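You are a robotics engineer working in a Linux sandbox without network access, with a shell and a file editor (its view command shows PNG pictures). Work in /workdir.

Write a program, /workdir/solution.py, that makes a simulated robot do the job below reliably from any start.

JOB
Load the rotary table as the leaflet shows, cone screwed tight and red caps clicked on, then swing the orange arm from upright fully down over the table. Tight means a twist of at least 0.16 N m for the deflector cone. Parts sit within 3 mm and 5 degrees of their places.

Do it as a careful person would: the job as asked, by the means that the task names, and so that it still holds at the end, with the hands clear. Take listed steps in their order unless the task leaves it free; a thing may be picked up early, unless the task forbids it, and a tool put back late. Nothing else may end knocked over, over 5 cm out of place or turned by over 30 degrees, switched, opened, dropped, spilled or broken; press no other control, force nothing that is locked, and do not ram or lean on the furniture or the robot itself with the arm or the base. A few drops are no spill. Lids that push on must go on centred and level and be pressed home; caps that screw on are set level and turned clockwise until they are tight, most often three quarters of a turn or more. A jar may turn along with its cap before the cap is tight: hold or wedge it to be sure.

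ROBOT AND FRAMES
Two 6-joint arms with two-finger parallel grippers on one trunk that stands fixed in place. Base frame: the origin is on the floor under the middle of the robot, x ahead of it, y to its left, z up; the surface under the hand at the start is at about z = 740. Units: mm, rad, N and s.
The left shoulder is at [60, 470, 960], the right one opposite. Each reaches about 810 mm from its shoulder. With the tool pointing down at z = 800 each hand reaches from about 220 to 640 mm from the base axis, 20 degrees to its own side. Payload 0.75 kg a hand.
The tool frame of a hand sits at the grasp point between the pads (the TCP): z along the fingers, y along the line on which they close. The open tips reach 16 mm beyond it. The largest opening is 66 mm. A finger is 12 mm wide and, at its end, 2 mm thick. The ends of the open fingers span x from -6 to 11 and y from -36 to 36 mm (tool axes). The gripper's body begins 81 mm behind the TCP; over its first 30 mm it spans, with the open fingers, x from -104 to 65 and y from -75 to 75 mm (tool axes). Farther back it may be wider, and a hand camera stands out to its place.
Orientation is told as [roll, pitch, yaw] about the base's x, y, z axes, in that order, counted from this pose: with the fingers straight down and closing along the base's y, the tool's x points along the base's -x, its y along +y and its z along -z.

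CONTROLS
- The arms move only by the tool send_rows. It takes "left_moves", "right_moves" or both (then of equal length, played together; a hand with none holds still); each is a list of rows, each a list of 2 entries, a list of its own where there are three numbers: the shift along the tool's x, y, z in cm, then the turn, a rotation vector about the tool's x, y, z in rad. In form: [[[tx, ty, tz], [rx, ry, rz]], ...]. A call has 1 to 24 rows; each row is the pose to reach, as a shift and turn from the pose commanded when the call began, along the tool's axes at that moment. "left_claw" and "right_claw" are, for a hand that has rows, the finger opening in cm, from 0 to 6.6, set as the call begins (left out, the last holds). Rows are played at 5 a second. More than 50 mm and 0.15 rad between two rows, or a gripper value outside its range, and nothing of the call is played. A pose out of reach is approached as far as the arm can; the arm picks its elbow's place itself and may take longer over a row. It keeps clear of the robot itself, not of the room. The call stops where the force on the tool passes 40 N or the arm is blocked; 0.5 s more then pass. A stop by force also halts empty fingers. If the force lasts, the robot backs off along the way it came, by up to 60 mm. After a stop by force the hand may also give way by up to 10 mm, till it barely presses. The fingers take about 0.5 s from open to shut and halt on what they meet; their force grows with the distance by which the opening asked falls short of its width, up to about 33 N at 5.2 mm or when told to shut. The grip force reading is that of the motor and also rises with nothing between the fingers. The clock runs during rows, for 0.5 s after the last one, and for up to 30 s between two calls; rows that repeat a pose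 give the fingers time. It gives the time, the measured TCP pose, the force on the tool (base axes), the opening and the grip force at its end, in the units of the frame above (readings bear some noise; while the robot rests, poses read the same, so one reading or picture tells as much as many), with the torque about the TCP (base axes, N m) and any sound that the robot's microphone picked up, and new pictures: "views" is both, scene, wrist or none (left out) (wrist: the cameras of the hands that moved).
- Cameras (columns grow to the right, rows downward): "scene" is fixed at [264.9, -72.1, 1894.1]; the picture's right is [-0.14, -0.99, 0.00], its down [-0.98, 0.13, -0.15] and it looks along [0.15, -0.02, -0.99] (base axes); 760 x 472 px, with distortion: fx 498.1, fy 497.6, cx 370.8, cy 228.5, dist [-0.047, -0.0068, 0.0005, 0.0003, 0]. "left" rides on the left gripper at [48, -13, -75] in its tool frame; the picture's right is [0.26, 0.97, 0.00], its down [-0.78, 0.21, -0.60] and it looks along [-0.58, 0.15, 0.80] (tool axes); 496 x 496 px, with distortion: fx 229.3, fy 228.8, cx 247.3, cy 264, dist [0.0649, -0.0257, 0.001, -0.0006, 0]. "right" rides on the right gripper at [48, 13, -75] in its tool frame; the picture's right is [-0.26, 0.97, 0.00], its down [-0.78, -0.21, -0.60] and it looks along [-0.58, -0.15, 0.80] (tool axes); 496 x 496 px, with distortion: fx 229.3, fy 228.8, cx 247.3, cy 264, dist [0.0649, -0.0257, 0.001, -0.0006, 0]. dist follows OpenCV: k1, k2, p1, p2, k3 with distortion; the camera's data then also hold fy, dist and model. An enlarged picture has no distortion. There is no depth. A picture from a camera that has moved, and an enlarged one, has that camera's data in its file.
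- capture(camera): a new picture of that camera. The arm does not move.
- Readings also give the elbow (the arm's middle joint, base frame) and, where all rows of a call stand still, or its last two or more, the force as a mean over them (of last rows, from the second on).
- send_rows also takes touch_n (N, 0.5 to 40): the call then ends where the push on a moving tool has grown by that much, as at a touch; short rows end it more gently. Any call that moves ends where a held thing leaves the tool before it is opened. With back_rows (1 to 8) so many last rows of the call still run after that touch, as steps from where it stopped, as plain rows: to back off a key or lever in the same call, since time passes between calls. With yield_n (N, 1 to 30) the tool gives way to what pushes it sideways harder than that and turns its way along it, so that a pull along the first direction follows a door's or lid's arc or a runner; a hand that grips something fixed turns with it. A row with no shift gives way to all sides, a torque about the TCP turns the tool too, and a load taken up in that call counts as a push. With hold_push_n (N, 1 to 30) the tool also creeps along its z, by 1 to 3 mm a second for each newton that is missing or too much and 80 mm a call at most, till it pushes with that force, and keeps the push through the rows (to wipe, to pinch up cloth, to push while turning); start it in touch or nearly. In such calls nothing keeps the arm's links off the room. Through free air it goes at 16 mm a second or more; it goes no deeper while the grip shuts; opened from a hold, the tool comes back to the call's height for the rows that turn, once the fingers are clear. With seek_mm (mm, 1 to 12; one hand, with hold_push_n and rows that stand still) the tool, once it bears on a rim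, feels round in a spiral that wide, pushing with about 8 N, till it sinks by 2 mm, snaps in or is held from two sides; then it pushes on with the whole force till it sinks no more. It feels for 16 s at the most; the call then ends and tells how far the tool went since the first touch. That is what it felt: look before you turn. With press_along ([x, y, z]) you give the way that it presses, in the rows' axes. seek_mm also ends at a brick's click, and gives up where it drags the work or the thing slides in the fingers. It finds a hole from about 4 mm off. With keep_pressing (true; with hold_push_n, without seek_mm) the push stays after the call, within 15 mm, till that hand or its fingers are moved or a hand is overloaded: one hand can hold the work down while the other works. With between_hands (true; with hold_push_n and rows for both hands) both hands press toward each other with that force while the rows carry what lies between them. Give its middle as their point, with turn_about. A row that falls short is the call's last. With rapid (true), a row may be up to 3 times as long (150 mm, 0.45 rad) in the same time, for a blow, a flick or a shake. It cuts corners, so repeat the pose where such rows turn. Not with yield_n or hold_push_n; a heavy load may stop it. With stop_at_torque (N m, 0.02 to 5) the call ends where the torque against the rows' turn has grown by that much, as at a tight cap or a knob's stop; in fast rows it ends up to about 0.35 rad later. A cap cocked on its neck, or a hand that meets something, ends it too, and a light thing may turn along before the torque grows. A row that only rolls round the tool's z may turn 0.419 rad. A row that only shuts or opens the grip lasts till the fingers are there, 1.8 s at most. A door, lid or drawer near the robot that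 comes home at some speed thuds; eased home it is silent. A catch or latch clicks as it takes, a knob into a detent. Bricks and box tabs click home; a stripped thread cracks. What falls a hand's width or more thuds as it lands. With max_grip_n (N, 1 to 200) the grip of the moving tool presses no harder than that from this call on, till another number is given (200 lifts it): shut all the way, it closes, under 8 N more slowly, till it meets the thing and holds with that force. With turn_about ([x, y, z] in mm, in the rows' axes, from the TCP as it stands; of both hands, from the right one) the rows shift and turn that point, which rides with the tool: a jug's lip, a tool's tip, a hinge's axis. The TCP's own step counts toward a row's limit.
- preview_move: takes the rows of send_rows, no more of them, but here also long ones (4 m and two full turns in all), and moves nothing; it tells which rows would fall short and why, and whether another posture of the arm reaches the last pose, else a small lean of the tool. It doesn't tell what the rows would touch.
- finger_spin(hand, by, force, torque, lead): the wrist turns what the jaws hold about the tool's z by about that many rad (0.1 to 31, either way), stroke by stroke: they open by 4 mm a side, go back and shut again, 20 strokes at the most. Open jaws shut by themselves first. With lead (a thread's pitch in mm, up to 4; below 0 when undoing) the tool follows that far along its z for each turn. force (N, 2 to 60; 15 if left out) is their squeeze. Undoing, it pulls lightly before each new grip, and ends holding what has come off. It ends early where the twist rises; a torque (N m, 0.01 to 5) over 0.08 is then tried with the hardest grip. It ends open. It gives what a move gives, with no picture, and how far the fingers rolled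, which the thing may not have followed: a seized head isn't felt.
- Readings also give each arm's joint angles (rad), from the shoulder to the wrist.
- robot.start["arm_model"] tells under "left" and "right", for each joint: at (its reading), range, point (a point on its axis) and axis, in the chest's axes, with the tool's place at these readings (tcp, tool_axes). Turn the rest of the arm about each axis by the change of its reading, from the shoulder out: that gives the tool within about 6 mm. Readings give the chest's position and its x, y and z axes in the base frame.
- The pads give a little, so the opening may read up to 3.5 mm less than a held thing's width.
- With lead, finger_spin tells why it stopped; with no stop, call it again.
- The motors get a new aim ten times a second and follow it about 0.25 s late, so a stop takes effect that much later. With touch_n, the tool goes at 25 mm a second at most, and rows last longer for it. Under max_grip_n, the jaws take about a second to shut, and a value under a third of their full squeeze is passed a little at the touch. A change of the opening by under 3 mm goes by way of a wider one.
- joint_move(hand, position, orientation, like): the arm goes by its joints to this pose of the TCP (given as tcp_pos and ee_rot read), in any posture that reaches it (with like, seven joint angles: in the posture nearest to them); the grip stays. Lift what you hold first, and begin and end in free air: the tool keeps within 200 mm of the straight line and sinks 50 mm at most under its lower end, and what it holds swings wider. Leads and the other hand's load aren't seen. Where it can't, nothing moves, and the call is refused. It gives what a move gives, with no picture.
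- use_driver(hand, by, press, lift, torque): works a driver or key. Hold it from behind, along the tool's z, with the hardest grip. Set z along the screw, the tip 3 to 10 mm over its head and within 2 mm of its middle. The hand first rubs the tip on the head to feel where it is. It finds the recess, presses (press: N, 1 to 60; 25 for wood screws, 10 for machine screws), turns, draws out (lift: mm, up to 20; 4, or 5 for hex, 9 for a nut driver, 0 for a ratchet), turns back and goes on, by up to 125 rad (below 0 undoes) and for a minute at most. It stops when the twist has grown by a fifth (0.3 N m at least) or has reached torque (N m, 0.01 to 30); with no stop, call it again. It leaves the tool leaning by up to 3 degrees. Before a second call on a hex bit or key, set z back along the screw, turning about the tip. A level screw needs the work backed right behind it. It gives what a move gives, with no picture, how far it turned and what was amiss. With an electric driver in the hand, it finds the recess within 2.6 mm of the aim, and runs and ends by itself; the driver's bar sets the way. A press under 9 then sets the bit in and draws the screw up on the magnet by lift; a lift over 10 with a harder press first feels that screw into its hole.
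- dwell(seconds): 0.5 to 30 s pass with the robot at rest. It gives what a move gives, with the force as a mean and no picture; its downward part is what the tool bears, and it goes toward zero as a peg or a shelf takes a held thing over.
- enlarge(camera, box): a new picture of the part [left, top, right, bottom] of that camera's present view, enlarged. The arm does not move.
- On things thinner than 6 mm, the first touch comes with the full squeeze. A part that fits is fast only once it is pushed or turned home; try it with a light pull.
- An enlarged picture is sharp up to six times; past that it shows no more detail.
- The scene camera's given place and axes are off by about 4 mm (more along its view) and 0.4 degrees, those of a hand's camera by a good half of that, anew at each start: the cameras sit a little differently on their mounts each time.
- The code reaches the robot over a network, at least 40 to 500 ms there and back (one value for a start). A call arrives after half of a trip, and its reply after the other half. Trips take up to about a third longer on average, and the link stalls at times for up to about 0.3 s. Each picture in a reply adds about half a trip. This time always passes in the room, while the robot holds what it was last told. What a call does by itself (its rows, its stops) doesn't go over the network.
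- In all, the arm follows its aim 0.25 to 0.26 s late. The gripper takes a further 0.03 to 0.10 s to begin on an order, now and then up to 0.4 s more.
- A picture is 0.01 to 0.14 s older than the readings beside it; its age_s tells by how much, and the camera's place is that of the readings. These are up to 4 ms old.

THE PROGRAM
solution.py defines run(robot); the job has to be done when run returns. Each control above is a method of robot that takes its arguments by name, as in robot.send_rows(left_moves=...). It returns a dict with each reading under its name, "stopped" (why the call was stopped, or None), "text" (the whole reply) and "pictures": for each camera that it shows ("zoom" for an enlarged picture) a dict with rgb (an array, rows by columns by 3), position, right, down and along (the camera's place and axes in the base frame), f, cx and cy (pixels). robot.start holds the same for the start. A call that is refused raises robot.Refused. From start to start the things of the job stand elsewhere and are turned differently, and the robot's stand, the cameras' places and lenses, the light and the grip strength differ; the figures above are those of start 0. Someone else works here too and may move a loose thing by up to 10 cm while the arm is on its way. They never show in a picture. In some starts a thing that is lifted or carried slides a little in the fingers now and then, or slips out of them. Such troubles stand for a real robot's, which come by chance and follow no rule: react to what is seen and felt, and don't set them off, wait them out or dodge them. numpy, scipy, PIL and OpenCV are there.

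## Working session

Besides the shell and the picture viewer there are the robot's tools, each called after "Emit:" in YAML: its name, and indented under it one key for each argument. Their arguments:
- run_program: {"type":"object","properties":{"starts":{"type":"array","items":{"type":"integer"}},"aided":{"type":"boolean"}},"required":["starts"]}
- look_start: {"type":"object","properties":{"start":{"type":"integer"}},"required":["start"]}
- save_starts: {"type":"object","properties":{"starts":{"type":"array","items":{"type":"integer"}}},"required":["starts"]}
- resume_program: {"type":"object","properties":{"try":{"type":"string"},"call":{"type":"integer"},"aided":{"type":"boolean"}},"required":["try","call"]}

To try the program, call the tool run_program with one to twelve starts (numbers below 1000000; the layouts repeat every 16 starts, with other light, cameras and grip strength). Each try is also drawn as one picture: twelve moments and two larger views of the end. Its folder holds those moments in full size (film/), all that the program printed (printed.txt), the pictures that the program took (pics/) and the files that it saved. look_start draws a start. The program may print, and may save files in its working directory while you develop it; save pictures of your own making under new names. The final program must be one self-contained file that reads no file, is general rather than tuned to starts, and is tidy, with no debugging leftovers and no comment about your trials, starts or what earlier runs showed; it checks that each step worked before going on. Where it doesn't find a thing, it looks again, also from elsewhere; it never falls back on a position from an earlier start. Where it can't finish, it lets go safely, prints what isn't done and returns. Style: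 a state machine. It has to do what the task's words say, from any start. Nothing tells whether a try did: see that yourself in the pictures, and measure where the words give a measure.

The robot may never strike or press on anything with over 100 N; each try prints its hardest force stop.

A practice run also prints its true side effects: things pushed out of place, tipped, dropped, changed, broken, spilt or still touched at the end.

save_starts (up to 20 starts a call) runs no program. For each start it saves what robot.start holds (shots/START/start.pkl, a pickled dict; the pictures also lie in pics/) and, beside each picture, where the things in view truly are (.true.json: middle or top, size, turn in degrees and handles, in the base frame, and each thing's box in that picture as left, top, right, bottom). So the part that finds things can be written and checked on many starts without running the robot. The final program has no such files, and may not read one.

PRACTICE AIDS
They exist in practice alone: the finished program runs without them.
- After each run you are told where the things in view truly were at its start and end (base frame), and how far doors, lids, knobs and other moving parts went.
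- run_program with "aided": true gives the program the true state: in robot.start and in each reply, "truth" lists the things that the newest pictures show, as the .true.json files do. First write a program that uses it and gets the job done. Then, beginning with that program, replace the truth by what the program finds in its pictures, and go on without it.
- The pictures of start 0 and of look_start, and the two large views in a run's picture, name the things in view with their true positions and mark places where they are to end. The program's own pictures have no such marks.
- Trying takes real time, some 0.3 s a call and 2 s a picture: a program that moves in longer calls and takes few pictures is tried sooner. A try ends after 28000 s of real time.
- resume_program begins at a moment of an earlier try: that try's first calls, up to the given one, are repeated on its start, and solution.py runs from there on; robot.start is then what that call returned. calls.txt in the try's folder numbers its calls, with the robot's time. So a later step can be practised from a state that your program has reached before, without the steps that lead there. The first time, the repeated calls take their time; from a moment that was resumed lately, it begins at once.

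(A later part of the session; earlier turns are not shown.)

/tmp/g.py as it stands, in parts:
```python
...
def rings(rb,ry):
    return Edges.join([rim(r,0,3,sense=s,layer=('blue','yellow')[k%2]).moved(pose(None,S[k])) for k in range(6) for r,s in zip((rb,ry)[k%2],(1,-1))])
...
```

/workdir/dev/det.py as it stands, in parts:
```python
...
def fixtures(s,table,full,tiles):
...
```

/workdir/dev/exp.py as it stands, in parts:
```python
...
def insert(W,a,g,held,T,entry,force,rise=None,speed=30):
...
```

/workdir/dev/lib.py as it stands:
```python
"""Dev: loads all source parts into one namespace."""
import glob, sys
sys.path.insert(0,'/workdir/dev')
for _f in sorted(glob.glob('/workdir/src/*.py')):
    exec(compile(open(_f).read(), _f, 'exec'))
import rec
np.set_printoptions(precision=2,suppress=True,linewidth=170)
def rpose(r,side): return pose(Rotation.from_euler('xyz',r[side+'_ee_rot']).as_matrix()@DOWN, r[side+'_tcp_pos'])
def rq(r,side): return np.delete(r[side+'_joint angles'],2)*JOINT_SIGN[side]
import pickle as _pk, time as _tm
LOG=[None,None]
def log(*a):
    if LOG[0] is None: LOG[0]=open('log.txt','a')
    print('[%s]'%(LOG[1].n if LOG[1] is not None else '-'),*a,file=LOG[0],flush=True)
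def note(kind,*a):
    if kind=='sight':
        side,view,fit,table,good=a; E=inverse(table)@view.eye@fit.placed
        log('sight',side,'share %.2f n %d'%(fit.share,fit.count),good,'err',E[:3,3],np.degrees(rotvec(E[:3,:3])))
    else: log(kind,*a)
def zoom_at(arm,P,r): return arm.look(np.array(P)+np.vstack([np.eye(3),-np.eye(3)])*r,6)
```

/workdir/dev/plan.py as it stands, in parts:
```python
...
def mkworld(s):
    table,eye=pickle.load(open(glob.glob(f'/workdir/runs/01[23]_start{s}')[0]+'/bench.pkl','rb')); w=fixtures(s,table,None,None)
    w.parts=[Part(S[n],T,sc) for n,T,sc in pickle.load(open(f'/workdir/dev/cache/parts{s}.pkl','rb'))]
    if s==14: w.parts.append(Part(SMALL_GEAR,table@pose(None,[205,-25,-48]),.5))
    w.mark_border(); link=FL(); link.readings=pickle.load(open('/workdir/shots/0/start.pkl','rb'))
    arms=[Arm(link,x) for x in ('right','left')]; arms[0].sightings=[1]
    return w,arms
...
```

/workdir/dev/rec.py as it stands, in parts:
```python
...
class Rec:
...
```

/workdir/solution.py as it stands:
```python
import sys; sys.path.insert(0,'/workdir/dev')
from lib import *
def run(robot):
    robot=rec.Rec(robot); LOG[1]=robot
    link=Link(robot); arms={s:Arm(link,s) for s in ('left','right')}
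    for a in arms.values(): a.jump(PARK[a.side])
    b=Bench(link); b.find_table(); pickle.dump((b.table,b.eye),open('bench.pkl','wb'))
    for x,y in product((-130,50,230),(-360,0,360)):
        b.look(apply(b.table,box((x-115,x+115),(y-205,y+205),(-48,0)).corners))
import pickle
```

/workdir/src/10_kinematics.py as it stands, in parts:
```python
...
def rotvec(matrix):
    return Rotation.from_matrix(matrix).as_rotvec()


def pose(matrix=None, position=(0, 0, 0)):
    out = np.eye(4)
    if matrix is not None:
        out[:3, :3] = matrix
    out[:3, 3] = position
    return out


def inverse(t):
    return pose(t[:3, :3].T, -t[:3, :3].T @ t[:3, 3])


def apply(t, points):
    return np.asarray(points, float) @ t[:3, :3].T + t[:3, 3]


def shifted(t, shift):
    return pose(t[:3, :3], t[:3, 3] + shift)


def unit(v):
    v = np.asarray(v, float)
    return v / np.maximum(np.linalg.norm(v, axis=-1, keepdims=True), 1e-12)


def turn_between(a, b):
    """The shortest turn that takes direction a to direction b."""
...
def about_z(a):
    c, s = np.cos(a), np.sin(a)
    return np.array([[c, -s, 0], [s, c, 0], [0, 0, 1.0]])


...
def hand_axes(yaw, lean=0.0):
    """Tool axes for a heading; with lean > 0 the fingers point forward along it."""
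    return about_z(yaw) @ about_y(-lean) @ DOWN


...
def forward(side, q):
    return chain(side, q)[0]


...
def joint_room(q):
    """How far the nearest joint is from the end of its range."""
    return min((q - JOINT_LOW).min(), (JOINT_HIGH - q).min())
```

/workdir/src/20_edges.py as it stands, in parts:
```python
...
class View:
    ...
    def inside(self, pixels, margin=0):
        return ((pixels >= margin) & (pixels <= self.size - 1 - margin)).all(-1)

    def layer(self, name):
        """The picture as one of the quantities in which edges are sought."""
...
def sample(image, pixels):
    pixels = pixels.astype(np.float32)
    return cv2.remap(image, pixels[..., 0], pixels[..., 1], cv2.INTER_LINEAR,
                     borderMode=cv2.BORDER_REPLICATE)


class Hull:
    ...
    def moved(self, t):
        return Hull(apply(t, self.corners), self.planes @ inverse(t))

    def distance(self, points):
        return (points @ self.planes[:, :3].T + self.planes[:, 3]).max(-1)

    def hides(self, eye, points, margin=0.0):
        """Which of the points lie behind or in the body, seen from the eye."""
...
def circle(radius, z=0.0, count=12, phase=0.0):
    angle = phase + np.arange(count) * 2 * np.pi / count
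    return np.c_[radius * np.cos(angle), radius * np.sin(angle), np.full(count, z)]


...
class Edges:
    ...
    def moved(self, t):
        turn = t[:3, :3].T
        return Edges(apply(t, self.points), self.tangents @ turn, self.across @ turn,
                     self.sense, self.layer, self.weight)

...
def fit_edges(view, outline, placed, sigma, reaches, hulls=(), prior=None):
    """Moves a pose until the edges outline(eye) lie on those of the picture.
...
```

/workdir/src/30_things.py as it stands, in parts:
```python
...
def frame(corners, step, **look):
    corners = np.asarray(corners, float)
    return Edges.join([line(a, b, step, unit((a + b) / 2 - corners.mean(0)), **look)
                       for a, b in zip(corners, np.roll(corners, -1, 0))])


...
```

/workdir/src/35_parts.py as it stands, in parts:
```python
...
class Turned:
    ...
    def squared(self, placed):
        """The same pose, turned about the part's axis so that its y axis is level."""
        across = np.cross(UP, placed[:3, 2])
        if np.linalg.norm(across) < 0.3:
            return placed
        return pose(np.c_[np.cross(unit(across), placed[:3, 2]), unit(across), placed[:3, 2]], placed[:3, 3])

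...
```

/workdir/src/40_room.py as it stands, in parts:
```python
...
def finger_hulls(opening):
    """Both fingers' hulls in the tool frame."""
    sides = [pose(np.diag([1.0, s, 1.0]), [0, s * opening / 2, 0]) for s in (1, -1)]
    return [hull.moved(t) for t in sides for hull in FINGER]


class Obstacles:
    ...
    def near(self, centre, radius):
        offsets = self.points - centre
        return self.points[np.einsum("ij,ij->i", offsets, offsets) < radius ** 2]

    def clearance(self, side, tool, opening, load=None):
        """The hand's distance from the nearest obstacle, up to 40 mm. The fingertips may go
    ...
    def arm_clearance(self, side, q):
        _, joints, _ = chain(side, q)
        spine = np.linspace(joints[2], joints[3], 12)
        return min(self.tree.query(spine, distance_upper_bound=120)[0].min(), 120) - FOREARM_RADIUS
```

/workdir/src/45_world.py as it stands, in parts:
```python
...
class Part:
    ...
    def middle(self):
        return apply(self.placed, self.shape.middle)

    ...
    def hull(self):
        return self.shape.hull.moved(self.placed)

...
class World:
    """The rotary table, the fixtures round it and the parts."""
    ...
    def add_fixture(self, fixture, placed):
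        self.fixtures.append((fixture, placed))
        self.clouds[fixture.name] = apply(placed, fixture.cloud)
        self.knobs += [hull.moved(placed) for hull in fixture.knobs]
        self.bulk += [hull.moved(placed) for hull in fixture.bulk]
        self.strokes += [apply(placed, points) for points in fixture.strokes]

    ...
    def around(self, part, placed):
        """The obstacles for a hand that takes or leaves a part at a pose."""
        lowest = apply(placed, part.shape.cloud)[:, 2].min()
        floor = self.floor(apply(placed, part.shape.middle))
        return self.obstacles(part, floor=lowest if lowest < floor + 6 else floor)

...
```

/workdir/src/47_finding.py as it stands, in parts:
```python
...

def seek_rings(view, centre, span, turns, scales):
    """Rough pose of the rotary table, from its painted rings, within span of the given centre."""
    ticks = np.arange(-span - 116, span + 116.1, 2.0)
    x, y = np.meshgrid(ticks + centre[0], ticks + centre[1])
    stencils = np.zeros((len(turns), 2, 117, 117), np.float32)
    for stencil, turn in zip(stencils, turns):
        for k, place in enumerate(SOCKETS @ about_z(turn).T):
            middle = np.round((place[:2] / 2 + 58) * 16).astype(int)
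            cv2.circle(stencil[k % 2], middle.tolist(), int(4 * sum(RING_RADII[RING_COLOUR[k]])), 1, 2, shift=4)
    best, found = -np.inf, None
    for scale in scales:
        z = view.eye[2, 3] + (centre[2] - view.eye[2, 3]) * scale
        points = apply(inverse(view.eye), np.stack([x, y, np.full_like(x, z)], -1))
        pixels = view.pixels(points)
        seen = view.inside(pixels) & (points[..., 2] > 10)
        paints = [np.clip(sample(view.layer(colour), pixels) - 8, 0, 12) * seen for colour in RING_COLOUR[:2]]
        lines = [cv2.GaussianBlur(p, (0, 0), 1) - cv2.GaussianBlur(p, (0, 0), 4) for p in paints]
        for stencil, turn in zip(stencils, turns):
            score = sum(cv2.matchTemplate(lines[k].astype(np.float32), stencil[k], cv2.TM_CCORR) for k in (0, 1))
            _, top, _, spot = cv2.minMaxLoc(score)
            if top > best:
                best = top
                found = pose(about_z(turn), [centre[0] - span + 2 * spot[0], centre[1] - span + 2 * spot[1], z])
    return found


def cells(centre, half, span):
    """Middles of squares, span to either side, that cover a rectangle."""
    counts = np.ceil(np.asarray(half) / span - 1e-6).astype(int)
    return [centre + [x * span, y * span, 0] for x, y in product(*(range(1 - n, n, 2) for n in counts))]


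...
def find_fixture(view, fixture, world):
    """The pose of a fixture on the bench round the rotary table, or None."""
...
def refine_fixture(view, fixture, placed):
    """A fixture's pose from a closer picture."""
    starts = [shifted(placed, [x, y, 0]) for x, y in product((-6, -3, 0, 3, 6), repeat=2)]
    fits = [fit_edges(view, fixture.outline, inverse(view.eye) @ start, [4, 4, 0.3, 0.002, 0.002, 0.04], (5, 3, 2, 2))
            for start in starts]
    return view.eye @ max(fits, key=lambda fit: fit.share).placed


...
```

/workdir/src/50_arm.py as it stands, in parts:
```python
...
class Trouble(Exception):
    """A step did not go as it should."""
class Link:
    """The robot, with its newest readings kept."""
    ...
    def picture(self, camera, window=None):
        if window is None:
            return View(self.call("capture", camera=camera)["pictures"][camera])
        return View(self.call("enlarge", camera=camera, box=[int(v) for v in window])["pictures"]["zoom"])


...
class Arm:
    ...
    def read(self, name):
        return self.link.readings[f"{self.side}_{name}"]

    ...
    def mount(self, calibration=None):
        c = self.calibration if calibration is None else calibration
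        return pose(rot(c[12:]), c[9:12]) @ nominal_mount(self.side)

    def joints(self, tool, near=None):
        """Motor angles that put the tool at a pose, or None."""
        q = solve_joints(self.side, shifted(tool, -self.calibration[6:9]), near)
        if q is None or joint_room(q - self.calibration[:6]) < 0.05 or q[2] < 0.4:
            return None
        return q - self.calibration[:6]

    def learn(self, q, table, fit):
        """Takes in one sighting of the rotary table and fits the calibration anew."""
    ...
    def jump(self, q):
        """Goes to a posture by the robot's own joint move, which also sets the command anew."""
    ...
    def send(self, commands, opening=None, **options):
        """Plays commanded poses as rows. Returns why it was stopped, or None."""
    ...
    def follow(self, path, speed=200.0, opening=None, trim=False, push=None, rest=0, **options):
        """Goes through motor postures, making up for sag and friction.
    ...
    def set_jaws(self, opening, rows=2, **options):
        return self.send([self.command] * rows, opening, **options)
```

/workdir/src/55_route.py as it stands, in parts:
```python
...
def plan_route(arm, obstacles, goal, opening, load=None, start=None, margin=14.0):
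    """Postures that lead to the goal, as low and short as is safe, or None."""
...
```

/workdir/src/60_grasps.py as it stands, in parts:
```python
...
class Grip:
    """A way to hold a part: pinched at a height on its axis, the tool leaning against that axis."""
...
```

```bash
cd /workdir; cat > dev/diag.py <<'EOF'
from plan import *
cases={0:[(254,-165)],1:[(209,-12)],2:[(192,93)],4:[(160,79)],5:[(208,361)],9:[(150,64),(200,70)],10:[(181,121)],11:[(161,73)],13:[(126,153)],14:[(188,87),(198,201),(205,-25)],15:[(38,355)]}
def comp(ob,side,tool,opening):
    corners=apply(tool,HAND_CORNERS[side]); P=apply(inverse(tool),ob.near(apply(tool,[0,0,-90]),220))
    folded=np.c_[P[:,0],np.abs(P[:,1])-opening/2,P[:,2]]
    return np.array([corners[:,2].min()-ob.floor]+[h.distance(folded).min() for h in FINGER]+[h.distance(P).min() for h in HAND[side]])
for s,L in cases.items():
    w,arms=mkworld(s)
    for xy in L:
        p=min(w.parts,key=lambda p:np.linalg.norm(p.middle[:2]-w.table[:2,3]-xy)); ob=w.around(p,p.placed)
        print(s,p.shape.name,p.middle,'tilt %.0f'%np.degrees(p.tilt),'table',w.table[:2,3],'nbrs',[(o.shape.name[:2],(o.middle-p.middle)[:2].round()) for o in w.parts if o is not p and np.linalg.norm(o.middle-p.middle)<90], 'leaf',w.fixtures[0][1][:2,3]-w.table[:2,3])
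        for a in arms:
            res=[]
            for h in p.shape.pinches:
              for lean in np.arange(-1.3,1.35,.1):
                for roll in (0,-.2,.2,-.4,.4):
                  g=Grip(p.shape,h,lean)
                  for sp in np.arange(36)*np.pi/18:
                    tool=p.shape.squared(p.placed)@pose(about_z(sp))@inverse(g.held)
                    if roll: tool=tool@pose(None,PINCH)@pose(rot([roll,0,0]))@pose(None,-PINCH)
                    q=a.joints(tool)
                    if q is None or tool[2,2]>-.25: continue
                    op=min(g.width+8,66); r=ob.clearance(a.side,tool,op)
                    res.append((roll!=0,-min(r,6),-q[2],h,lean,roll,sp,q,ob.arm_clearance(a.side,q),tool,op))
            for rl in (False,True):
                R=sorted([r for r in res if r[0]==rl],key=lambda r:r[1:3])
                for r in R[:1]: print('   ',a.side,'room %.1f h%d lean %.1f roll %.1f yaw %.0f'%(-r[1],r[3],r[4],r[5],np.degrees(r[6])),'q',r[7],'arm %.0f'%r[8],comp(ob,a.side,r[9],r[10]).round(),'n',sum(x[1]<-1.5 for x in R))
EOF
cd dev; export OMP_NUM_THREADS=1 OPENBLAS_NUM_THREADS=1; time python3 diag.py
```

```text
0 cone [ 760.6  -333.01  756.84] tilt 0 table [ 506.16 -167.86] nbrs [] leaf [250.85 199.15]
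    right room 6.0 h12 lean 0.9 roll 0.0 yaw 10 q [ 0.2   1.1   1.02 -0.12  0.12  0.14] arm 78 [17. 22. 19. 46. 45. 92. 29.] n 31
    right room 6.0 h12 lean 0.9 roll -0.2 yaw 0 q [ 0.17  1.1   1.03  0.6   0.12 -0.49] arm 78 [ 16.  23.  20.  48.  52. 101.  25.] n 30
1 large gear [ 663.57 -328.58  748.01] tilt 0 table [ 454.36 -316.81] nbrs [] leaf [276.96 280.58]
    right room -8.4 h12 lean 0.8 roll 0.0 yaw 70 q [ 0.    1.07  1.02  0.95  0.98 -1.75] arm 78 [26. -8. -7.  2. 18. 18. 22.] n 0
    right room -4.1 h12 lean -0.3 roll -0.2 yaw 290 q [0.11 1.17 0.65 0.36 1.21 1.26] arm 30 [70. -4. -4.  8.  5. 54. 20.] n 0
2 arbor [ 646.55 -134.56  768.5 ] tilt 0 table [ 454.57 -227.9 ] nbrs [] leaf [287.77 253.03]
    right room 2.4 h48 lean 1.1 roll 0.0 yaw 350 q [ 0.74  1.08  1.06 -1.45  0.79  1.93] arm 46 [29. 17. 14.  5. 17. 47. 13.] n 3
    right room 6.0 h48 lean 1.1 roll 0.2 yaw 0 q [ 0.75  1.11  1.   -1.41  0.85  1.81] arm 49 [28. 18. 17. 11. 19. 57. 12.] n 42
4 cone [ 615.56 -241.21  757.01] tilt 1 table [ 455.9  -320.25] nbrs [('ca', array([22., 63.])), ('ca', array([-27.,  56.]))] leaf [253.58 229.91]
    right room 6.0 h12 lean -0.6 roll 0.0 yaw 130 q [ 0.59  1.13  0.8  -0.64  1.22 -1.45] arm 78 [38.  7. 12. 14. 36. 23. 29.] n 37
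    right room 6.0 h12 lean 0.6 roll 0.2 yaw 330 q [ 0.59  1.14  0.8  -0.67  1.22  1.42] arm 78 [43.  7.  6. 18. 34. 38. 26.] n 34
5 arbor [661.16  41.35 768.48] tilt 0 table [ 453.42 -319.82] nbrs [] leaf [284.74 204.16]
    left room 6.0 h48 lean 1.2 roll 0.0 yaw 320 q [-0.59  1.12  1.06  0.41 -0.25 -0.36] arm 30 [17. 31. 24. 38. 25. 80. 24.] n 47
    left room 6.0 h48 lean 1.2 roll -0.4 yaw 300 q [-0.62  1.12  1.07  0.   -0.28  0.15] arm 23 [13. 24. 19. 31. 19. 74. 18.] n 178
9 cap [600.96 -56.57 749.87] tilt 0 table [ 450.91 -120.87] nbrs [('ca', array([50.,  6.]))] leaf [299.57 193.56]
    right room -7.9 h14 lean -0.9 roll 0.0 yaw 250 q [0.49 1.1  1.04 1.19 0.6  1.51] arm 34 [ -5.  -9. -13. -15. -16. -14.  -9.] n 0
    right room -5.0 h10 lean 0.4 roll -0.4 yaw 330 q [ 0.72  1.13  0.8  -0.33  0.72  1.35] arm 35 [ 49.  -5. -11.  -4.   1. -20.   7.] n 0
9 cap [650.71 -50.63 749.89] tilt 0 table [ 450.91 -120.87] nbrs [('ca', array([-50.,  -6.]))] leaf [299.57 193.56]
    right room -8.0 h14 lean -0.9 roll 0.0 yaw 230 q [0.54 1.16 0.9  0.9  0.33 2.05] arm 4 [ -5.  -3.  -4. -15. -35. -19.   4.] n 0
    right room -5.0 h14 lean -0.8 roll -0.4 yaw 260 q [0.55 1.17 0.87 0.78 0.35 1.82] arm 0 [ -2.  -4.  -9. -15. -34. -11.   6.] n 0
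10 arbor [643.57 -44.9  768.49] tilt 0 table [ 462.18 -165.45] nbrs [('ca', array([-45.,  65.]))] leaf [265.03 223.65]
    right room 6.0 h48 lean 1.0 roll 0.0 yaw 10 q [ 0.77  1.14  0.88 -1.2   0.53  1.49] arm 56 [41. 24. 20.  9. 16. 57.  9.] n 6
    right room 5.2 h48 lean 1.0 roll 0.2 yaw 20 q [ 0.78  1.17  0.82 -1.19  0.61  1.39] arm 54 [39. 23. 24. 12. 19. 64.  8.] n 3
11 cap [ 621.3  -248.74  749.88] tilt 0 table [ 460.51 -321.83] nbrs [('ca', array([ 6., 58.]))] leaf [265.31 199.5 ]
    right room 6.0 h14 lean 0.6 roll 0.0 yaw 320 q [ 0.56  1.03  1.   -0.68  1.02  1.6 ] arm 78 [47.  7.  6. 10. 28. 15. 25.] n 42
    right room 6.0 h14 lean -0.5 roll 0.2 yaw 120 q [ 0.55  1.01  1.02 -0.61  0.99 -1.29] arm 78 [48.  8. 13. 10. 32. 29. 10.] n 79
13 cap [571.47  32.7  749.97] tilt 0 table [ 445.27 -120.48] nbrs [] leaf [290.43 212.97]
    right room -3.8 h14 lean 0.9 roll 0.0 yaw 60 q [ 0.7   1.14  0.93  0.94  0.34 -1.14] arm 35 [18.  0.  0.  3. -1. 38.  2.] n 0
    right room -2.4 h14 lean 0.8 roll 0.4 yaw 70 q [ 0.8   1.12  0.97 -0.44  0.21  0.15] arm 45 [21. -2.  4.  3.  2. 52.  1.] n 0
    left room 0.4 h14 lean -0.6 roll 0.0 yaw 100 q [-0.57  1.17  0.72 -0.56  0.89 -2.04] arm 78 [39.  0. 21. 40. 46. 10. 69.] n 0
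    left room 4.3 h14 lean -0.3 roll 0.4 yaw 100 q [-0.75  1.09  0.84  0.22  0.75 -2.68] arm 78 [53.  4. 20. 20. 51. 36. 54.] n 23
14 arbor [ 641.63 -131.58  768.46] tilt 0 table [ 453.69 -219.03] nbrs [('ca', array([ 8., 59.]))] leaf [272.14 304.87]
    right room 4.5 h48 lean 0.9 roll 0.0 yaw 340 q [ 0.75  1.17  0.75 -0.98  0.99  1.57] arm 78 [52. 21. 22.  8. 32. 45. 30.] n 2
    right room 6.0 h48 lean 1.1 roll 0.4 yaw 10 q [ 0.78  1.14  0.96 -1.41  0.92  1.73] arm 43 [25. 14. 16. 13. 19. 57. 11.] n 23
14 arbor [651.49 -18.39 768.49] tilt 0 table [ 453.69 -219.03] nbrs [('ca', array([ -2., -55.]))] leaf [272.14 304.87]
    right room 6.0 h48 lean 1.2 roll 0.0 yaw 30 q [ 0.7   1.15  1.    0.7  -0.25 -0.61] arm 24 [17. 22. 24. 19. 20. 66.  9.] n 16
    right room 6.0 h48 lean 1.2 roll -0.4 yaw 10 q [ 0.67  1.14  1.02  0.25 -0.26 -0.07] arm 18 [15. 16. 22. 13. 17. 58. 10.] n 57
14 small gear [ 658.66 -244.27  748.  ] tilt 0 table [ 453.69 -219.03] nbrs [] leaf [272.14 304.87]
    right room -1.1 h12 lean -0.7 roll 0.0 yaw 250 q [0.17 1.08 0.97 0.81 0.88 1.63] arm 78 [23. -1.  1. 10. 23.  4. 37.] n 0
    right room 2.6 h12 lean -0.4 roll -0.2 yaw 280 q [0.23 1.16 0.68 0.43 1.09 1.51] arm 51 [60.  3.  3. 16. 16. 39. 20.] n 2
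15 arbor [493.86  33.69 754.22] tilt 99 table [ 456.   -321.53] nbrs [('ca', array([ 75., -26.])), ('ar', array([27., 49.])), ('ar', array([-27., -73.]))] leaf [290.96 167.79]
real	0m51.312s
user	0m51.026s
sys	0m0.152s
```

```bash
cd /workdir; python3 - <<'EOF'
import re
p='src/47_finding.py'; s=open(p).read()
a=s.index('def seek_rings'); b=s.index('def cells')
s=s[:a]+'''def seek_rings(view, eyes, centre, span, turns):
    """Rough pose of the rotary table in the camera's axes, from its painted rings.

    It lies within span of centre, and the camera's pose is about one of eyes.
    """
    ticks = np.arange(-span - 116, span + 116.1, 2.0)
    x, y = np.meshgrid(ticks + centre[0], ticks + centre[1])
    plane = np.stack([x, y, np.full_like(x, centre[2])], -1)
    stencils = np.zeros((len(turns), 2, 117, 117), np.float32)
    for stencil, turn in zip(stencils, turns):
        for k, place in enumerate(SOCKETS @ about_z(turn).T):
            middle = np.round((place[:2] / 2 + 58) * 16).astype(int)
            cv2.circle(stencil[k % 2], middle.tolist(), int(4 * sum(RING_RADII[RING_COLOUR[k]])), 1, 2, shift=4)
    best, found = -np.inf, None
    for eye in eyes:
        points = apply(inverse(eye), plane)
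        pixels = view.pixels(points)
        seen = view.inside(pixels) & (points[..., 2] > 10)
        paints = [np.clip(sample(view.layer(colour), pixels) - 8, 0, 12) * seen for colour in RING_COLOUR[:2]]
        lines = [cv2.GaussianBlur(p, (0, 0), 1) - cv2.GaussianBlur(p, (0, 0), 4) for p in paints]
        for stencil, turn in zip(stencils, turns):
            score = sum(cv2.matchTemplate(lines[k].astype(np.float32), stencil[k], cv2.TM_CCORR) for k in (0, 1))
            _, top, _, spot = cv2.minMaxLoc(score)
            if top > best:
                best = top
                found = inverse(eye) @ pose(about_z(turn), centre + np.r_[2 * np.array(spot) - span, 0])
    return found


'''+s[b:]
open(p,'w').write(s)
EOF
cat > src/70_setup.py <<'EOF'
# ---------------------------------------------------------------- getting to know the workplace

TILE = np.array([90.0, 180.0])  # half the size of the pieces in which the scene camera's picture is searched
SIGHTINGS = 6


class Overhead:
    """The scene camera, set right by the rotary table."""

    def __init__(self, link):
        self.link = link
        self.lens = None
        self.eye = None

    def look(self, points, zoom=6.0):
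        """An enlarged picture round the given world points."""
        pixels = np.clip(self.lens.pixels(apply(inverse(self.eye), points)), 0, self.lens.size)
        low, high = pixels.min(0), pixels.max(0)
        half = max(((high - low) / self.lens.size).max(), 1 / zoom) * self.lens.size / 2
        middle = np.clip((low + high) / 2, half, self.lens.size - half)
        view = self.link.picture("scene", np.r_[middle - half, middle + half])
        view.eye = self.eye
        return view

    def find_table(self):
        """The pose of the rotary table, which from then on fixes the world's frame."""
        self.lens = self.link.picture("scene")
        self.eye = self.lens.eye
        rough = seek_rings(self.lens, [self.eye], np.array([480, -100, DISC_Z]), 450, np.radians(np.arange(-28, 29, 4)))
        view = self.look(apply(self.eye @ rough, circle(125)))
        fit = fit_edges(view, lambda eye: RINGS, rough, [20, 20, 12, 0.007, 0.007, 0.1], (14, 9, 6, 4, 3, 2, 2))
        if fit.share < 0.35:
            raise Trouble("the rotary table was not found")
        seen = self.eye @ fit.placed
        ray = seen[:3, 3] - self.eye[:3, 3]
        table = pose(about_z(np.arctan2(seen[1, 0], seen[0, 0])), seen[:3, 3] + ray * (DISC_Z - seen[2, 3]) / ray[2])
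        self.eye = self.lens.eye = table @ inverse(fit.placed)
        return table

    def find_fixtures(self, world):
        for fixture in FIXTURES:
            placed = find_fixture(self.lens, fixture, world)
            if placed is None:
                raise Trouble(f"the {fixture.name} was not found")
            if not fixture.bulk:
                placed = refine_fixture(self.look(apply(placed, fixture.cloud * 1.3)), fixture, placed)
            world.add_fixture(fixture, placed)

    def areas(self, world):
        """Enlarged pictures of the bench round the rotary table, as (picture, centre, half)."""
        areas = []
        for x, y in product((-130, 50, 230), (-360, 0, 360)):
            centre = apply(world.table, [x, y, BENCH_Z - DISC_Z])
            corners = box(*((-h - 25, h + 25) for h in TILE), (0, 48)).corners + centre
            areas.append((self.look(corners), centre, TILE))
        return areas


def sight_table(arm, world, rough):
    """Looks at the rings from the hand and improves the arm's calibration. True if that worked."""
    centre = world.table[:3, 3]
    distance = np.linalg.norm(centre - (arm.tool() @ arm.mount())[:3, 3])
    view = arm.look(centre + circle(125 + 0.12 * distance * rough))
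    placed = inverse(view.eye) @ world.table
    scale = max(view.focal[0] / distance, 0.8)
    if rough:
        eyes = [shifted(view.eye, rise * UP) @ pose(rot([pitch, 0, roll]))
                for rise, pitch, roll in product((-30, -15, 0, 15, 30), (-0.09, -0.03, 0.03, 0.09), (-0.07, 0, 0.07))]
        turns = rotvec(world.table[:3, :3])[2] + np.radians([-7, -3.5, 0, 3.5, 7])
        placed = fit_edges(view, lambda eye: RINGS, seek_rings(view, eyes, centre, 40 + distance // 16 * 2, turns),
                           [20, 20, 20, 0.1, 0.1, 0.1], scale * np.array([8, 6, 5, 4])).placed
    hulls = view.fingers + [hull.moved(placed) for hull in TABLE_KNOBS + TABLE_BULK[1:]]
    fit = fit_edges(view, lambda eye: RINGS, placed, [10, 10, 10, 0.05, 0.05, 0.05], (4 * scale, 2.5 * scale, 3, 2, 2), hulls)
    good = fit.share > 0.45 and fit.count > 110
    note("sight", arm.side, view, fit, world.table, good)
    if good:
        arm.learn(view.q, world.table, fit)
    return good


def viewpoints(arm, table, obstacles):
    """Postures from which the hand's camera sees the rings well."""
    found, centre = [], table[:3, 3]
    outward = np.arctan2(*(centre - SHOULDER[arm.side])[1::-1])
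    fingers = [hull.moved(inverse(arm.mount())) for hull in finger_hulls(FULL_OPENING)]
    low, high = [-2.3, 0.1, 0.0, -0.5, -0.4, -0.9], [2.3, 1.1, 1.0, 0.5, 0.4, 0.9]
    for turn, slant, share, lean, roll, twist in np.random.default_rng(0).uniform(low, high, (6000, 6)):
        distance = 190 + 380 * share * slant ** 2
        axes = hand_axes(outward + turn, slant + lean - 0.3) @ rot([roll, 0, 0]) @ about_z(twist)
        eye = centre - distance * (about_z(outward + turn) @ [np.sin(slant), 0, -np.cos(slant)])
        tool = pose(axes, eye - axes @ arm.mount()[:3, 3])
        q = arm.joints(tool)
        if len(found) < 150 and q is not None and q[4] > 0.3 and joint_room(q) > 0.15:
            points = apply(inverse(tool @ arm.mount()), apply(table, SOCKETS))
            seen = arm.lens.inside(arm.lens.pixels(points), 40) & (points[:, 2] > 10)
            seen &= ~np.any([hull.hides(np.zeros(3), points, 2) for hull in fingers], axis=0)
            if seen.sum() >= 5 and obstacles.clearance(arm.side, tool, FULL_OPENING) >= 39:
                found.append(q)
    return found


def calibrate(arm, world):
    """Shows the rings to the hand's camera from the postures that tell the most. True if enough were seen."""
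    def slopes(q):
        placed = inverse(arm.tool(q) @ arm.mount()) @ world.table
        noise = np.repeat([0.4, 0.002], 3) * (np.linalg.norm(placed[:3, 3]) / 220) ** 1.5
        errors = [inverse(world.table) @ arm.tool(q, c) @ arm.mount(c) @ placed
                  for c in arm.calibration + np.diag(CALIBRATION_SIGMA) / 100]
        return np.array([np.r_[e[:3, 3], rotvec(e[:3, :3])] / noise * 100 for e in errors]).T

    def worth(choice):
        q, slope = choice
        return np.linalg.slogdet(known + slope.T @ slope)[1] - 0.5 * np.abs(q - arm.q).max()

    obstacles = world.obstacles(floor=BENCH_Z + 95)
    choices = [(q, slopes(q)) for q in viewpoints(arm, world.table, obstacles)]
    known = np.eye(len(CALIBRATION_SIGMA))
    for _ in range(2 * SIGHTINGS):
        if len(arm.sightings) >= SIGHTINGS or not choices:
            break
        choices.sort(key=worth)
        q, slope = choices.pop()
        path = plan_route(arm, obstacles, q, FULL_OPENING, margin=38.0 if len(arm.sightings) < 2 else 20.0)
        if path and not arm.follow(path, 240.0, FULL_OPENING, rest=2) and sight_table(arm, world, len(arm.sightings) < 3):
            known = known + slope.T @ slope
    return len(arm.sightings) >= 4
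EOF
cat > dev/x_hull.py <<'EOF'
import sys; sys.path.insert(0,'/workdir/dev')
from lib import *
import pickle
def run(robot):
    robot=rec.Rec(robot); LOG[1]=robot
    link=Link(robot); arms={s:Arm(link,s) for s in ('right','left')}
    for a in arms.values(): a.jump(PARK[a.side])
    o=Overhead(link); w=World(o.find_table()); o.find_fixtures(w)
    for a in arms.values():
        log(calibrate(a,w),a.calibration*np.r_[[57.3]*6,[1]*6,[57.3]*3]); a.follow(plan_route(a,w.obstacles(floor=835),PARK[a.side],66),240)
    pickle.dump((w.table,o.eye,{s:a.calibration for s,a in arms.items()}),open('cal.pkl','wb'))
    if robot.start['time']>1 or w.table[1,3]<-200: return
    a=arms['right']; out=[]; mid=np.array([560,-560,1010.])
    ray=unit(mid-o.eye[:3,3]); base=turn_between(-UP,ray)
    for lean,rolls in ((1.57,(0,30,60,90,120,150,-30,-60,-90)),(2.2,(0,45,90,-45)),(3.0,(0,)),(1.0,(0,90))):
        for r in rolls:
            R=base@hand_axes(0,lean)@about_z(np.radians(r)); T=pose(R,mid+R[:,2]*70); q=a.joints(T)
            if q is None: log('no',lean,r); continue
            try: a.jump(q)
            except Trouble as e: log(e); continue
            if not out: a.set_jaws(30,3)
            v=o.look(apply(a.tool(),np.vstack([HAND_CORNERS['right'],[[0,0,25]]]))); out.append((lean,r,robot.n,a.tool(),a.width))
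    pickle.dump(out,open('hull.pkl','wb'))
    for q2 in (1.1,1.18,1.21,1.24):
        q=np.array([-.2,q2,.5,0,.5,0]); 
        if q2==1.1: a.jump(q)
        else: a.send([forward('right',q)]*3)
        log('q2',q2,a.q,a.link.readings['stopped'],a.link.readings['text'][:150])
EOF
cp dev/x_hull.py solution.py; cd dev; cat > t16.py <<'EOF'
from plan import *
for s in (0,4,9):
    w,arms=mkworld(s)
    for a in arms:
        t=time.time(); V=viewpoints(a,w.table,w.obstacles(floor=835)); d=[np.linalg.norm((a.tool(q)@a.mount())[:3,3]-w.table[:3,3]) for q in V]
        print(s,a.side,len(V),np.percentile(d,[0,25,50,100]),time.time()-t, sum(plan_route(a,w.obstacles(floor=835),q,66,start=PARK[a.side],margin=38) is not None for q in V[:20]))
EOF
export OMP_NUM_THREADS=1 OPENBLAS_NUM_THREADS=1; python3 t16.py
```

```text
0 right 150 [190.43 233.39 289.43 581.34] 1.4270200729370117 20
0 left 150 [209.75 325.91 381.07 608.6 ] 1.1122426986694336 20
4 right 150 [190.81 241.35 298.19 505.98] 1.7525537014007568 20
4 left 110 [264.19 393.52 445.55 637.85] 0.9960947036743164 20
9 right 150 [190.43 236.6  291.57 581.34] 1.8950726985931396 20
9 left 150 [200.48 281.22 351.61 608.6 ] 1.5059232711791992 20
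```

Emit:
run_program:
  starts: [9,4]

```text
start 9: the program ran to its end; ended at 95 s after 44 calls; force stops 0; side effects: none; picture: runs/014_start9/film.png
truly, at the start (base frame, mm): arbor middle [446.0, 174.0, 768.0], turned 111.0 degrees; large gear middle [313.0, -161.0, 748.0], turned 28.0 degrees; arbor middle [291.0, 43.0, 768.0], turned 106.0 degrees; small gear middle [385.0, -486.0, 752.0], turned -102.0 degrees; arbor middle [381.0, 286.0, 768.0], turned -106.0 degrees; large gear middle [612.0, -271.0, 748.0], turned 144.0 degrees; arbor middle [309.0, 243.0, 768.0], turned 164.0 degrees; small gear middle [563.0, -512.0, 748.0], turned 0.0 degrees; arbor middle [486.0, 20.0, 768.0], turned 32.0 degrees; large gear middle [365.0, -317.0, 752.0], turned -27.0 degrees; arbor middle [308.0, 132.0, 768.0], turned -41.0 degrees; small gear middle [504.0, -603.0, 748.0], turned 40.0 degrees; mask cap middle [489.0, 199.0, 754.0], turned 20.0 degrees; mask cap middle [296.0, -1.0, 750.0], turned -87.0 degrees; mask cap middle [605.0, -57.0, 750.0], turned -159.0 degrees; mask cap middle [655.0, -51.0, 750.0], turned 115.0 degrees
truly, at the end (base frame, mm): arbor middle [446.0, 174.0, 768.0], turned 111.0 degrees; large gear middle [313.0, -161.0, 748.0], turned 28.0 degrees; arbor middle [291.0, 43.0, 768.0], turned 106.0 degrees; small gear middle [385.0, -486.0, 752.0], turned -102.0 degrees; arbor middle [381.0, 286.0, 768.0], turned -106.0 degrees; large gear middle [612.0, -271.0, 748.0], turned 144.0 degrees; arbor middle [309.0, 243.0, 768.0], turned 164.0 degrees; small gear middle [563.0, -512.0, 748.0], turned 0.0 degrees; arbor middle [486.0, 20.0, 768.0], turned 32.0 degrees; large gear middle [365.0, -317.0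, 752.0], turned -27.0 degrees; arbor middle [308.0, 132.0, 768.0], turned -41.0 degrees; small gear middle [504.0, -603.0, 748.0], turned 40.0 degrees; mask cap middle [489.0, 199.0, 754.0], turned 20.0 degrees; mask cap middle [296.0, -1.0, 750.0], turned -87.0 degrees; mask cap middle [605.0, -57.0, 750.0], turned -159.0 degrees; mask cap middle [655.0, -51.0, 750.0], turned 115.0 degrees

start 4: the program ran to its end; ended at 88 s after 34 calls; force stops 0; side effects: none; picture: runs/014_start4/film.png
truly, at the start (base frame, mm): arbor middle [465.0, 128.0, 768.0], turned 143.0 degrees; large gear middle [397.0, -698.0, 752.0], turned 169.0 degrees; arbor middle [404.0, 54.0, 750.0], turned 11.0 degrees; small gear middle [571.0, -552.0, 748.0], turned 58.0 degrees; arbor middle [649.0, -125.0, 768.0], turned -98.0 degrees; large gear middle [567.0, -702.0, 748.0], turned 144.0 degrees; arbor middle [306.0, -66.0, 768.0], turned 95.0 degrees; small gear middle [648.0, -468.0, 748.0], turned -161.0 degrees; arbor middle [588.0, -31.0, 772.0], turned -91.0 degrees; large gear middle [349.0, -604.0, 752.0], turned -173.0 degrees; arbor middle [292.0, 19.0, 768.0], turned -5.0 degrees; small gear middle [461.0, -637.0, 752.0], turned 70.0 degrees; mask cap middle [375.0, 79.0, 750.0], turned -144.0 degrees; mask cap middle [515.0, 118.0, 750.0], turned -116.0 degrees; mask cap middle [636.0, -178.0, 750.0], turned 38.0 degrees; mask cap middle [508.0, 12.0, 754.0], turned 140.0 degrees
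truly, at the end (base frame, mm): arbor middle [465.0, 128.0, 768.0], turned 143.0 degrees; large gear middle [397.0, -698.0, 752.0], turned 169.0 degrees; arbor middle [404.0, 54.0, 750.0], turned 11.0 degrees; small gear middle [571.0, -552.0, 748.0], turned 58.0 degrees; arbor middle [649.0, -125.0, 768.0], turned -98.0 degrees; large gear middle [567.0, -702.0, 748.0], turned 144.0 degrees; arbor middle [306.0, -66.0, 768.0], turned 95.0 degrees; small gear middle [648.0, -468.0, 748.0], turned -161.0 degrees; arbor middle [588.0, -31.0, 772.0], turned -91.0 degrees; large gear middle [349.0, -604.0, 752.0], turned -173.0 degrees; arbor middle [292.0, 19.0, 768.0], turned -5.0 degrees; small gear middle [461.0, -637.0, 752.0], turned 70.0 degrees; mask cap middle [375.0, 79.0, 750.0], turned -144.0 degrees; mask cap middle [515.0, 118.0, 750.0], turned -116.0 degrees; mask cap middle [636.0, -178.0, 750.0], turned 38.0 degrees; mask cap middle [508.0, 12.0, 754.0], turned 140.0 degrees
```

```bash
cd /workdir; cat runs/014_start9/log.txt runs/014_start4/log.txt | cut -c1-260; ls runs/014_start9
```

```text
[4] fixture leaflet 0.5117684281386087 [299.56 193.56 -48.28] 0.5501383022253411
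[4] fixture blue tray 0.5372775973981693 [ -31.03 -291.01  -47.99] 0.23746687015264667
[5] fixture rack 0.6104668795901098 [-76.12 250.22 -48.37] 0.4169621846473233
[6] fixture steel tray 0.31837496215875327 [ 81.34 272.25 -48.  ] -1.9419092838925622
[9] sight right share 0.92 n 350 True err [ 4.26 -2.3  -1.96] [ 0.55 -0.39 -3.92]
[11] sight right share 0.94 n 398 True err [-0.43 -1.13 -1.57] [-0.31  0.13 -0.25]
[11] False [ 0.36  0.03 -0.28 -0.79  0.8  -3.33 -2.5  -0.26  0.82 -0.11  0.95 -0.46  0.04  0.26 -0.01]
[15] sight left share 0.91 n 353 True err [ 1.35 10.65 -1.71] [-0.45  2.83  0.06]
[17] sight left share 0.79 n 304 True err [ 3.16  0.24 -1.82] [0.64 0.2  0.01]
[19] sight left share 0.90 n 329 True err [-0.19  0.2  -0.3 ] [0.03 0.13 0.04]
[21] sight left share 0.89 n 337 True err [-0.25 -0.12  0.16] [ 0.11 -0.11  0.17]
[23] sight left share 0.94 n 361 True err [-0.09 -0.25  0.02] [ 0.04 -0.01 -0.07]
[25] sight left share 0.88 n 316 True err [ 0.62 -0.55  0.28] [-0.21  0.   -0.01]
[25] True [ -0.52   0.1    0.08   3.19  -1.51  -1.13 -11.55  -6.76  -0.64  -1.23  -1.72   1.6   -0.11  -0.03  -0.  ]
[26] joint_move was refused: it found no way there; nothing moved
[26] joint_move was refused: it found no way there; nothing moved
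[26] joint_move was refused: it found no way there; nothing moved
[26] joint_move was refused: it found no way there; nothing moved
[26] joint_move was refused: it found no way there; nothing moved
[26] joint_move was refused: it found no way there; nothing moved
[26] joint_move was refused: it found no way there; nothing moved
[26] joint_move was refused: it found no way there; nothing moved
[26] joint_move was refused: it found no way there; nothing moved
[26] no 2.2 0
[26] no 2.2 45
[26] no 2.2 90
[26] no 2.2 -45
[26] no 3.0 0
[32] q2 1.1 [-0.2   1.11  0.51  0.    0.51 -0.  ] None time: 90.4
left_tcp_pos: [30.0, 229.9, 1099.3]
left_ee_rot: [0.005, 0.002, -1.497]
left_force: [0.1, -1.4, -0.1]
left_wrist_torque: [-0.04, 0.06, -0.0
[33] q2 1.18 [-0.2   1.19  0.5  -0.01  0.5   0.01] None time: 92.1
left_tcp_pos: [30.1, 229.9, 1099.5]
left_ee_rot: [0.005, 0.002, -1.497]
left_force: [-0.9, -1.1, -0.1]
left_mean force: [-0.12, -1.45, 0.51
[34] q2 1.21 [-0.2   1.22  0.52 -0.01  0.49  0.01] None time: 93.6
left_tcp_pos: [30.1, 230.0, 1099.5]
left_ee_rot: [0.005, 0.002, -1.497]
left_force: [0.1, -1.1, 0.4]
left_mean force: [-0.39, -1.27, 0.2]
l
[35] q2 1.24 [-0.2   1.22  0.56 -0.01  0.47  0.01] None time: 95.1
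left_tcp_pos: [30.1, 230.1, 1099.6]
left_ee_rot: [0.005, 0.002, -1.497]
left_force: [0.3, -1.0, 0.3]
left_mean force: [-0.21, -1.02, 0.3]
l
[4] fixture leaflet 0.4579665368982295 [253.59 229.91 -47.69] -5.6632351661070395
[4] fixture blue tray 0.32872870141786364 [ -57.35 -278.25  -47.93] -4.273898968609704
[5] fixture rack 0.34511856972078664 [-60.54 249.88 -48.05] -3.3547271151040836
[6] fixture steel tray 0.3509995218080008 [ 86.56 272.7  -47.69] -0.14158755404916304
[9] sight right share 0.84 n 302 True err [-1.68 -7.26 -4.55] [-1.9   1.04  0.9 ]
[11] sight right share 0.83 n 333 True err [3.32 6.56 2.02] [ 0.51 -0.16  0.29]
[13] sight right share 0.85 n 410 True err [ 1.1  -0.97  0.14] [-0.45 -0.49  0.19]
[16] sight right share 0.88 n 288 True err [-0.43 -0.57 -0.67] [-0.17  0.25  0.05]
[18] sight right share 0.82 n 369 True err [0.07 0.24 0.16] [-0.03 -0.08 -0.05]
[20] sight right share 0.80 n 374 True err [-0.01  0.44 -0.16] [ 0.05 -0.01  0.02]
[20] True [-0.29 -0.1   0.02  1.43 -1.55 -0.1  -4.04 -2.24 -0.35  1.9   2.09 -4.11  0.07 -0.05 -0.  ]
[23] sight left share 0.80 n 270 True err [0.51 2.62 1.41] [-0.12  2.61  2.  ]
[25] sight left share 0.81 n 311 True err [ 7.14  1.27 -1.86] [ 0.27 -0.34  0.75]
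[27] sight left share 0.86 n 327 True err [ 0.06  1.42 -2.36] [ 0.1   0.16 -0.2 ]
[29] sight left share 0.94 n 391 True err [ 0.46 -0.32  0.86] [-0.06 -0.01  0.09]
[31] sight left share 0.94 n 393 True err [0.38 0.4  0.25] [-0.04 -0.02 -0.01]
[33] sight left share 0.87 n 309 True err [-0.18 -0.33  0.04] [-0.05 -0.   -0.05]
[33] True [-0.1  -0.17  0.44  0.12 -0.96  2.81  0.31 -0.19 -0.77  0.86 -1.08  1.9   0.2  -0.58  0.01]
cal.pkl
calls.txt
film
film.png
hull.pkl
log.txt
pics
printed.txt
rec.pkl
solution.py
```

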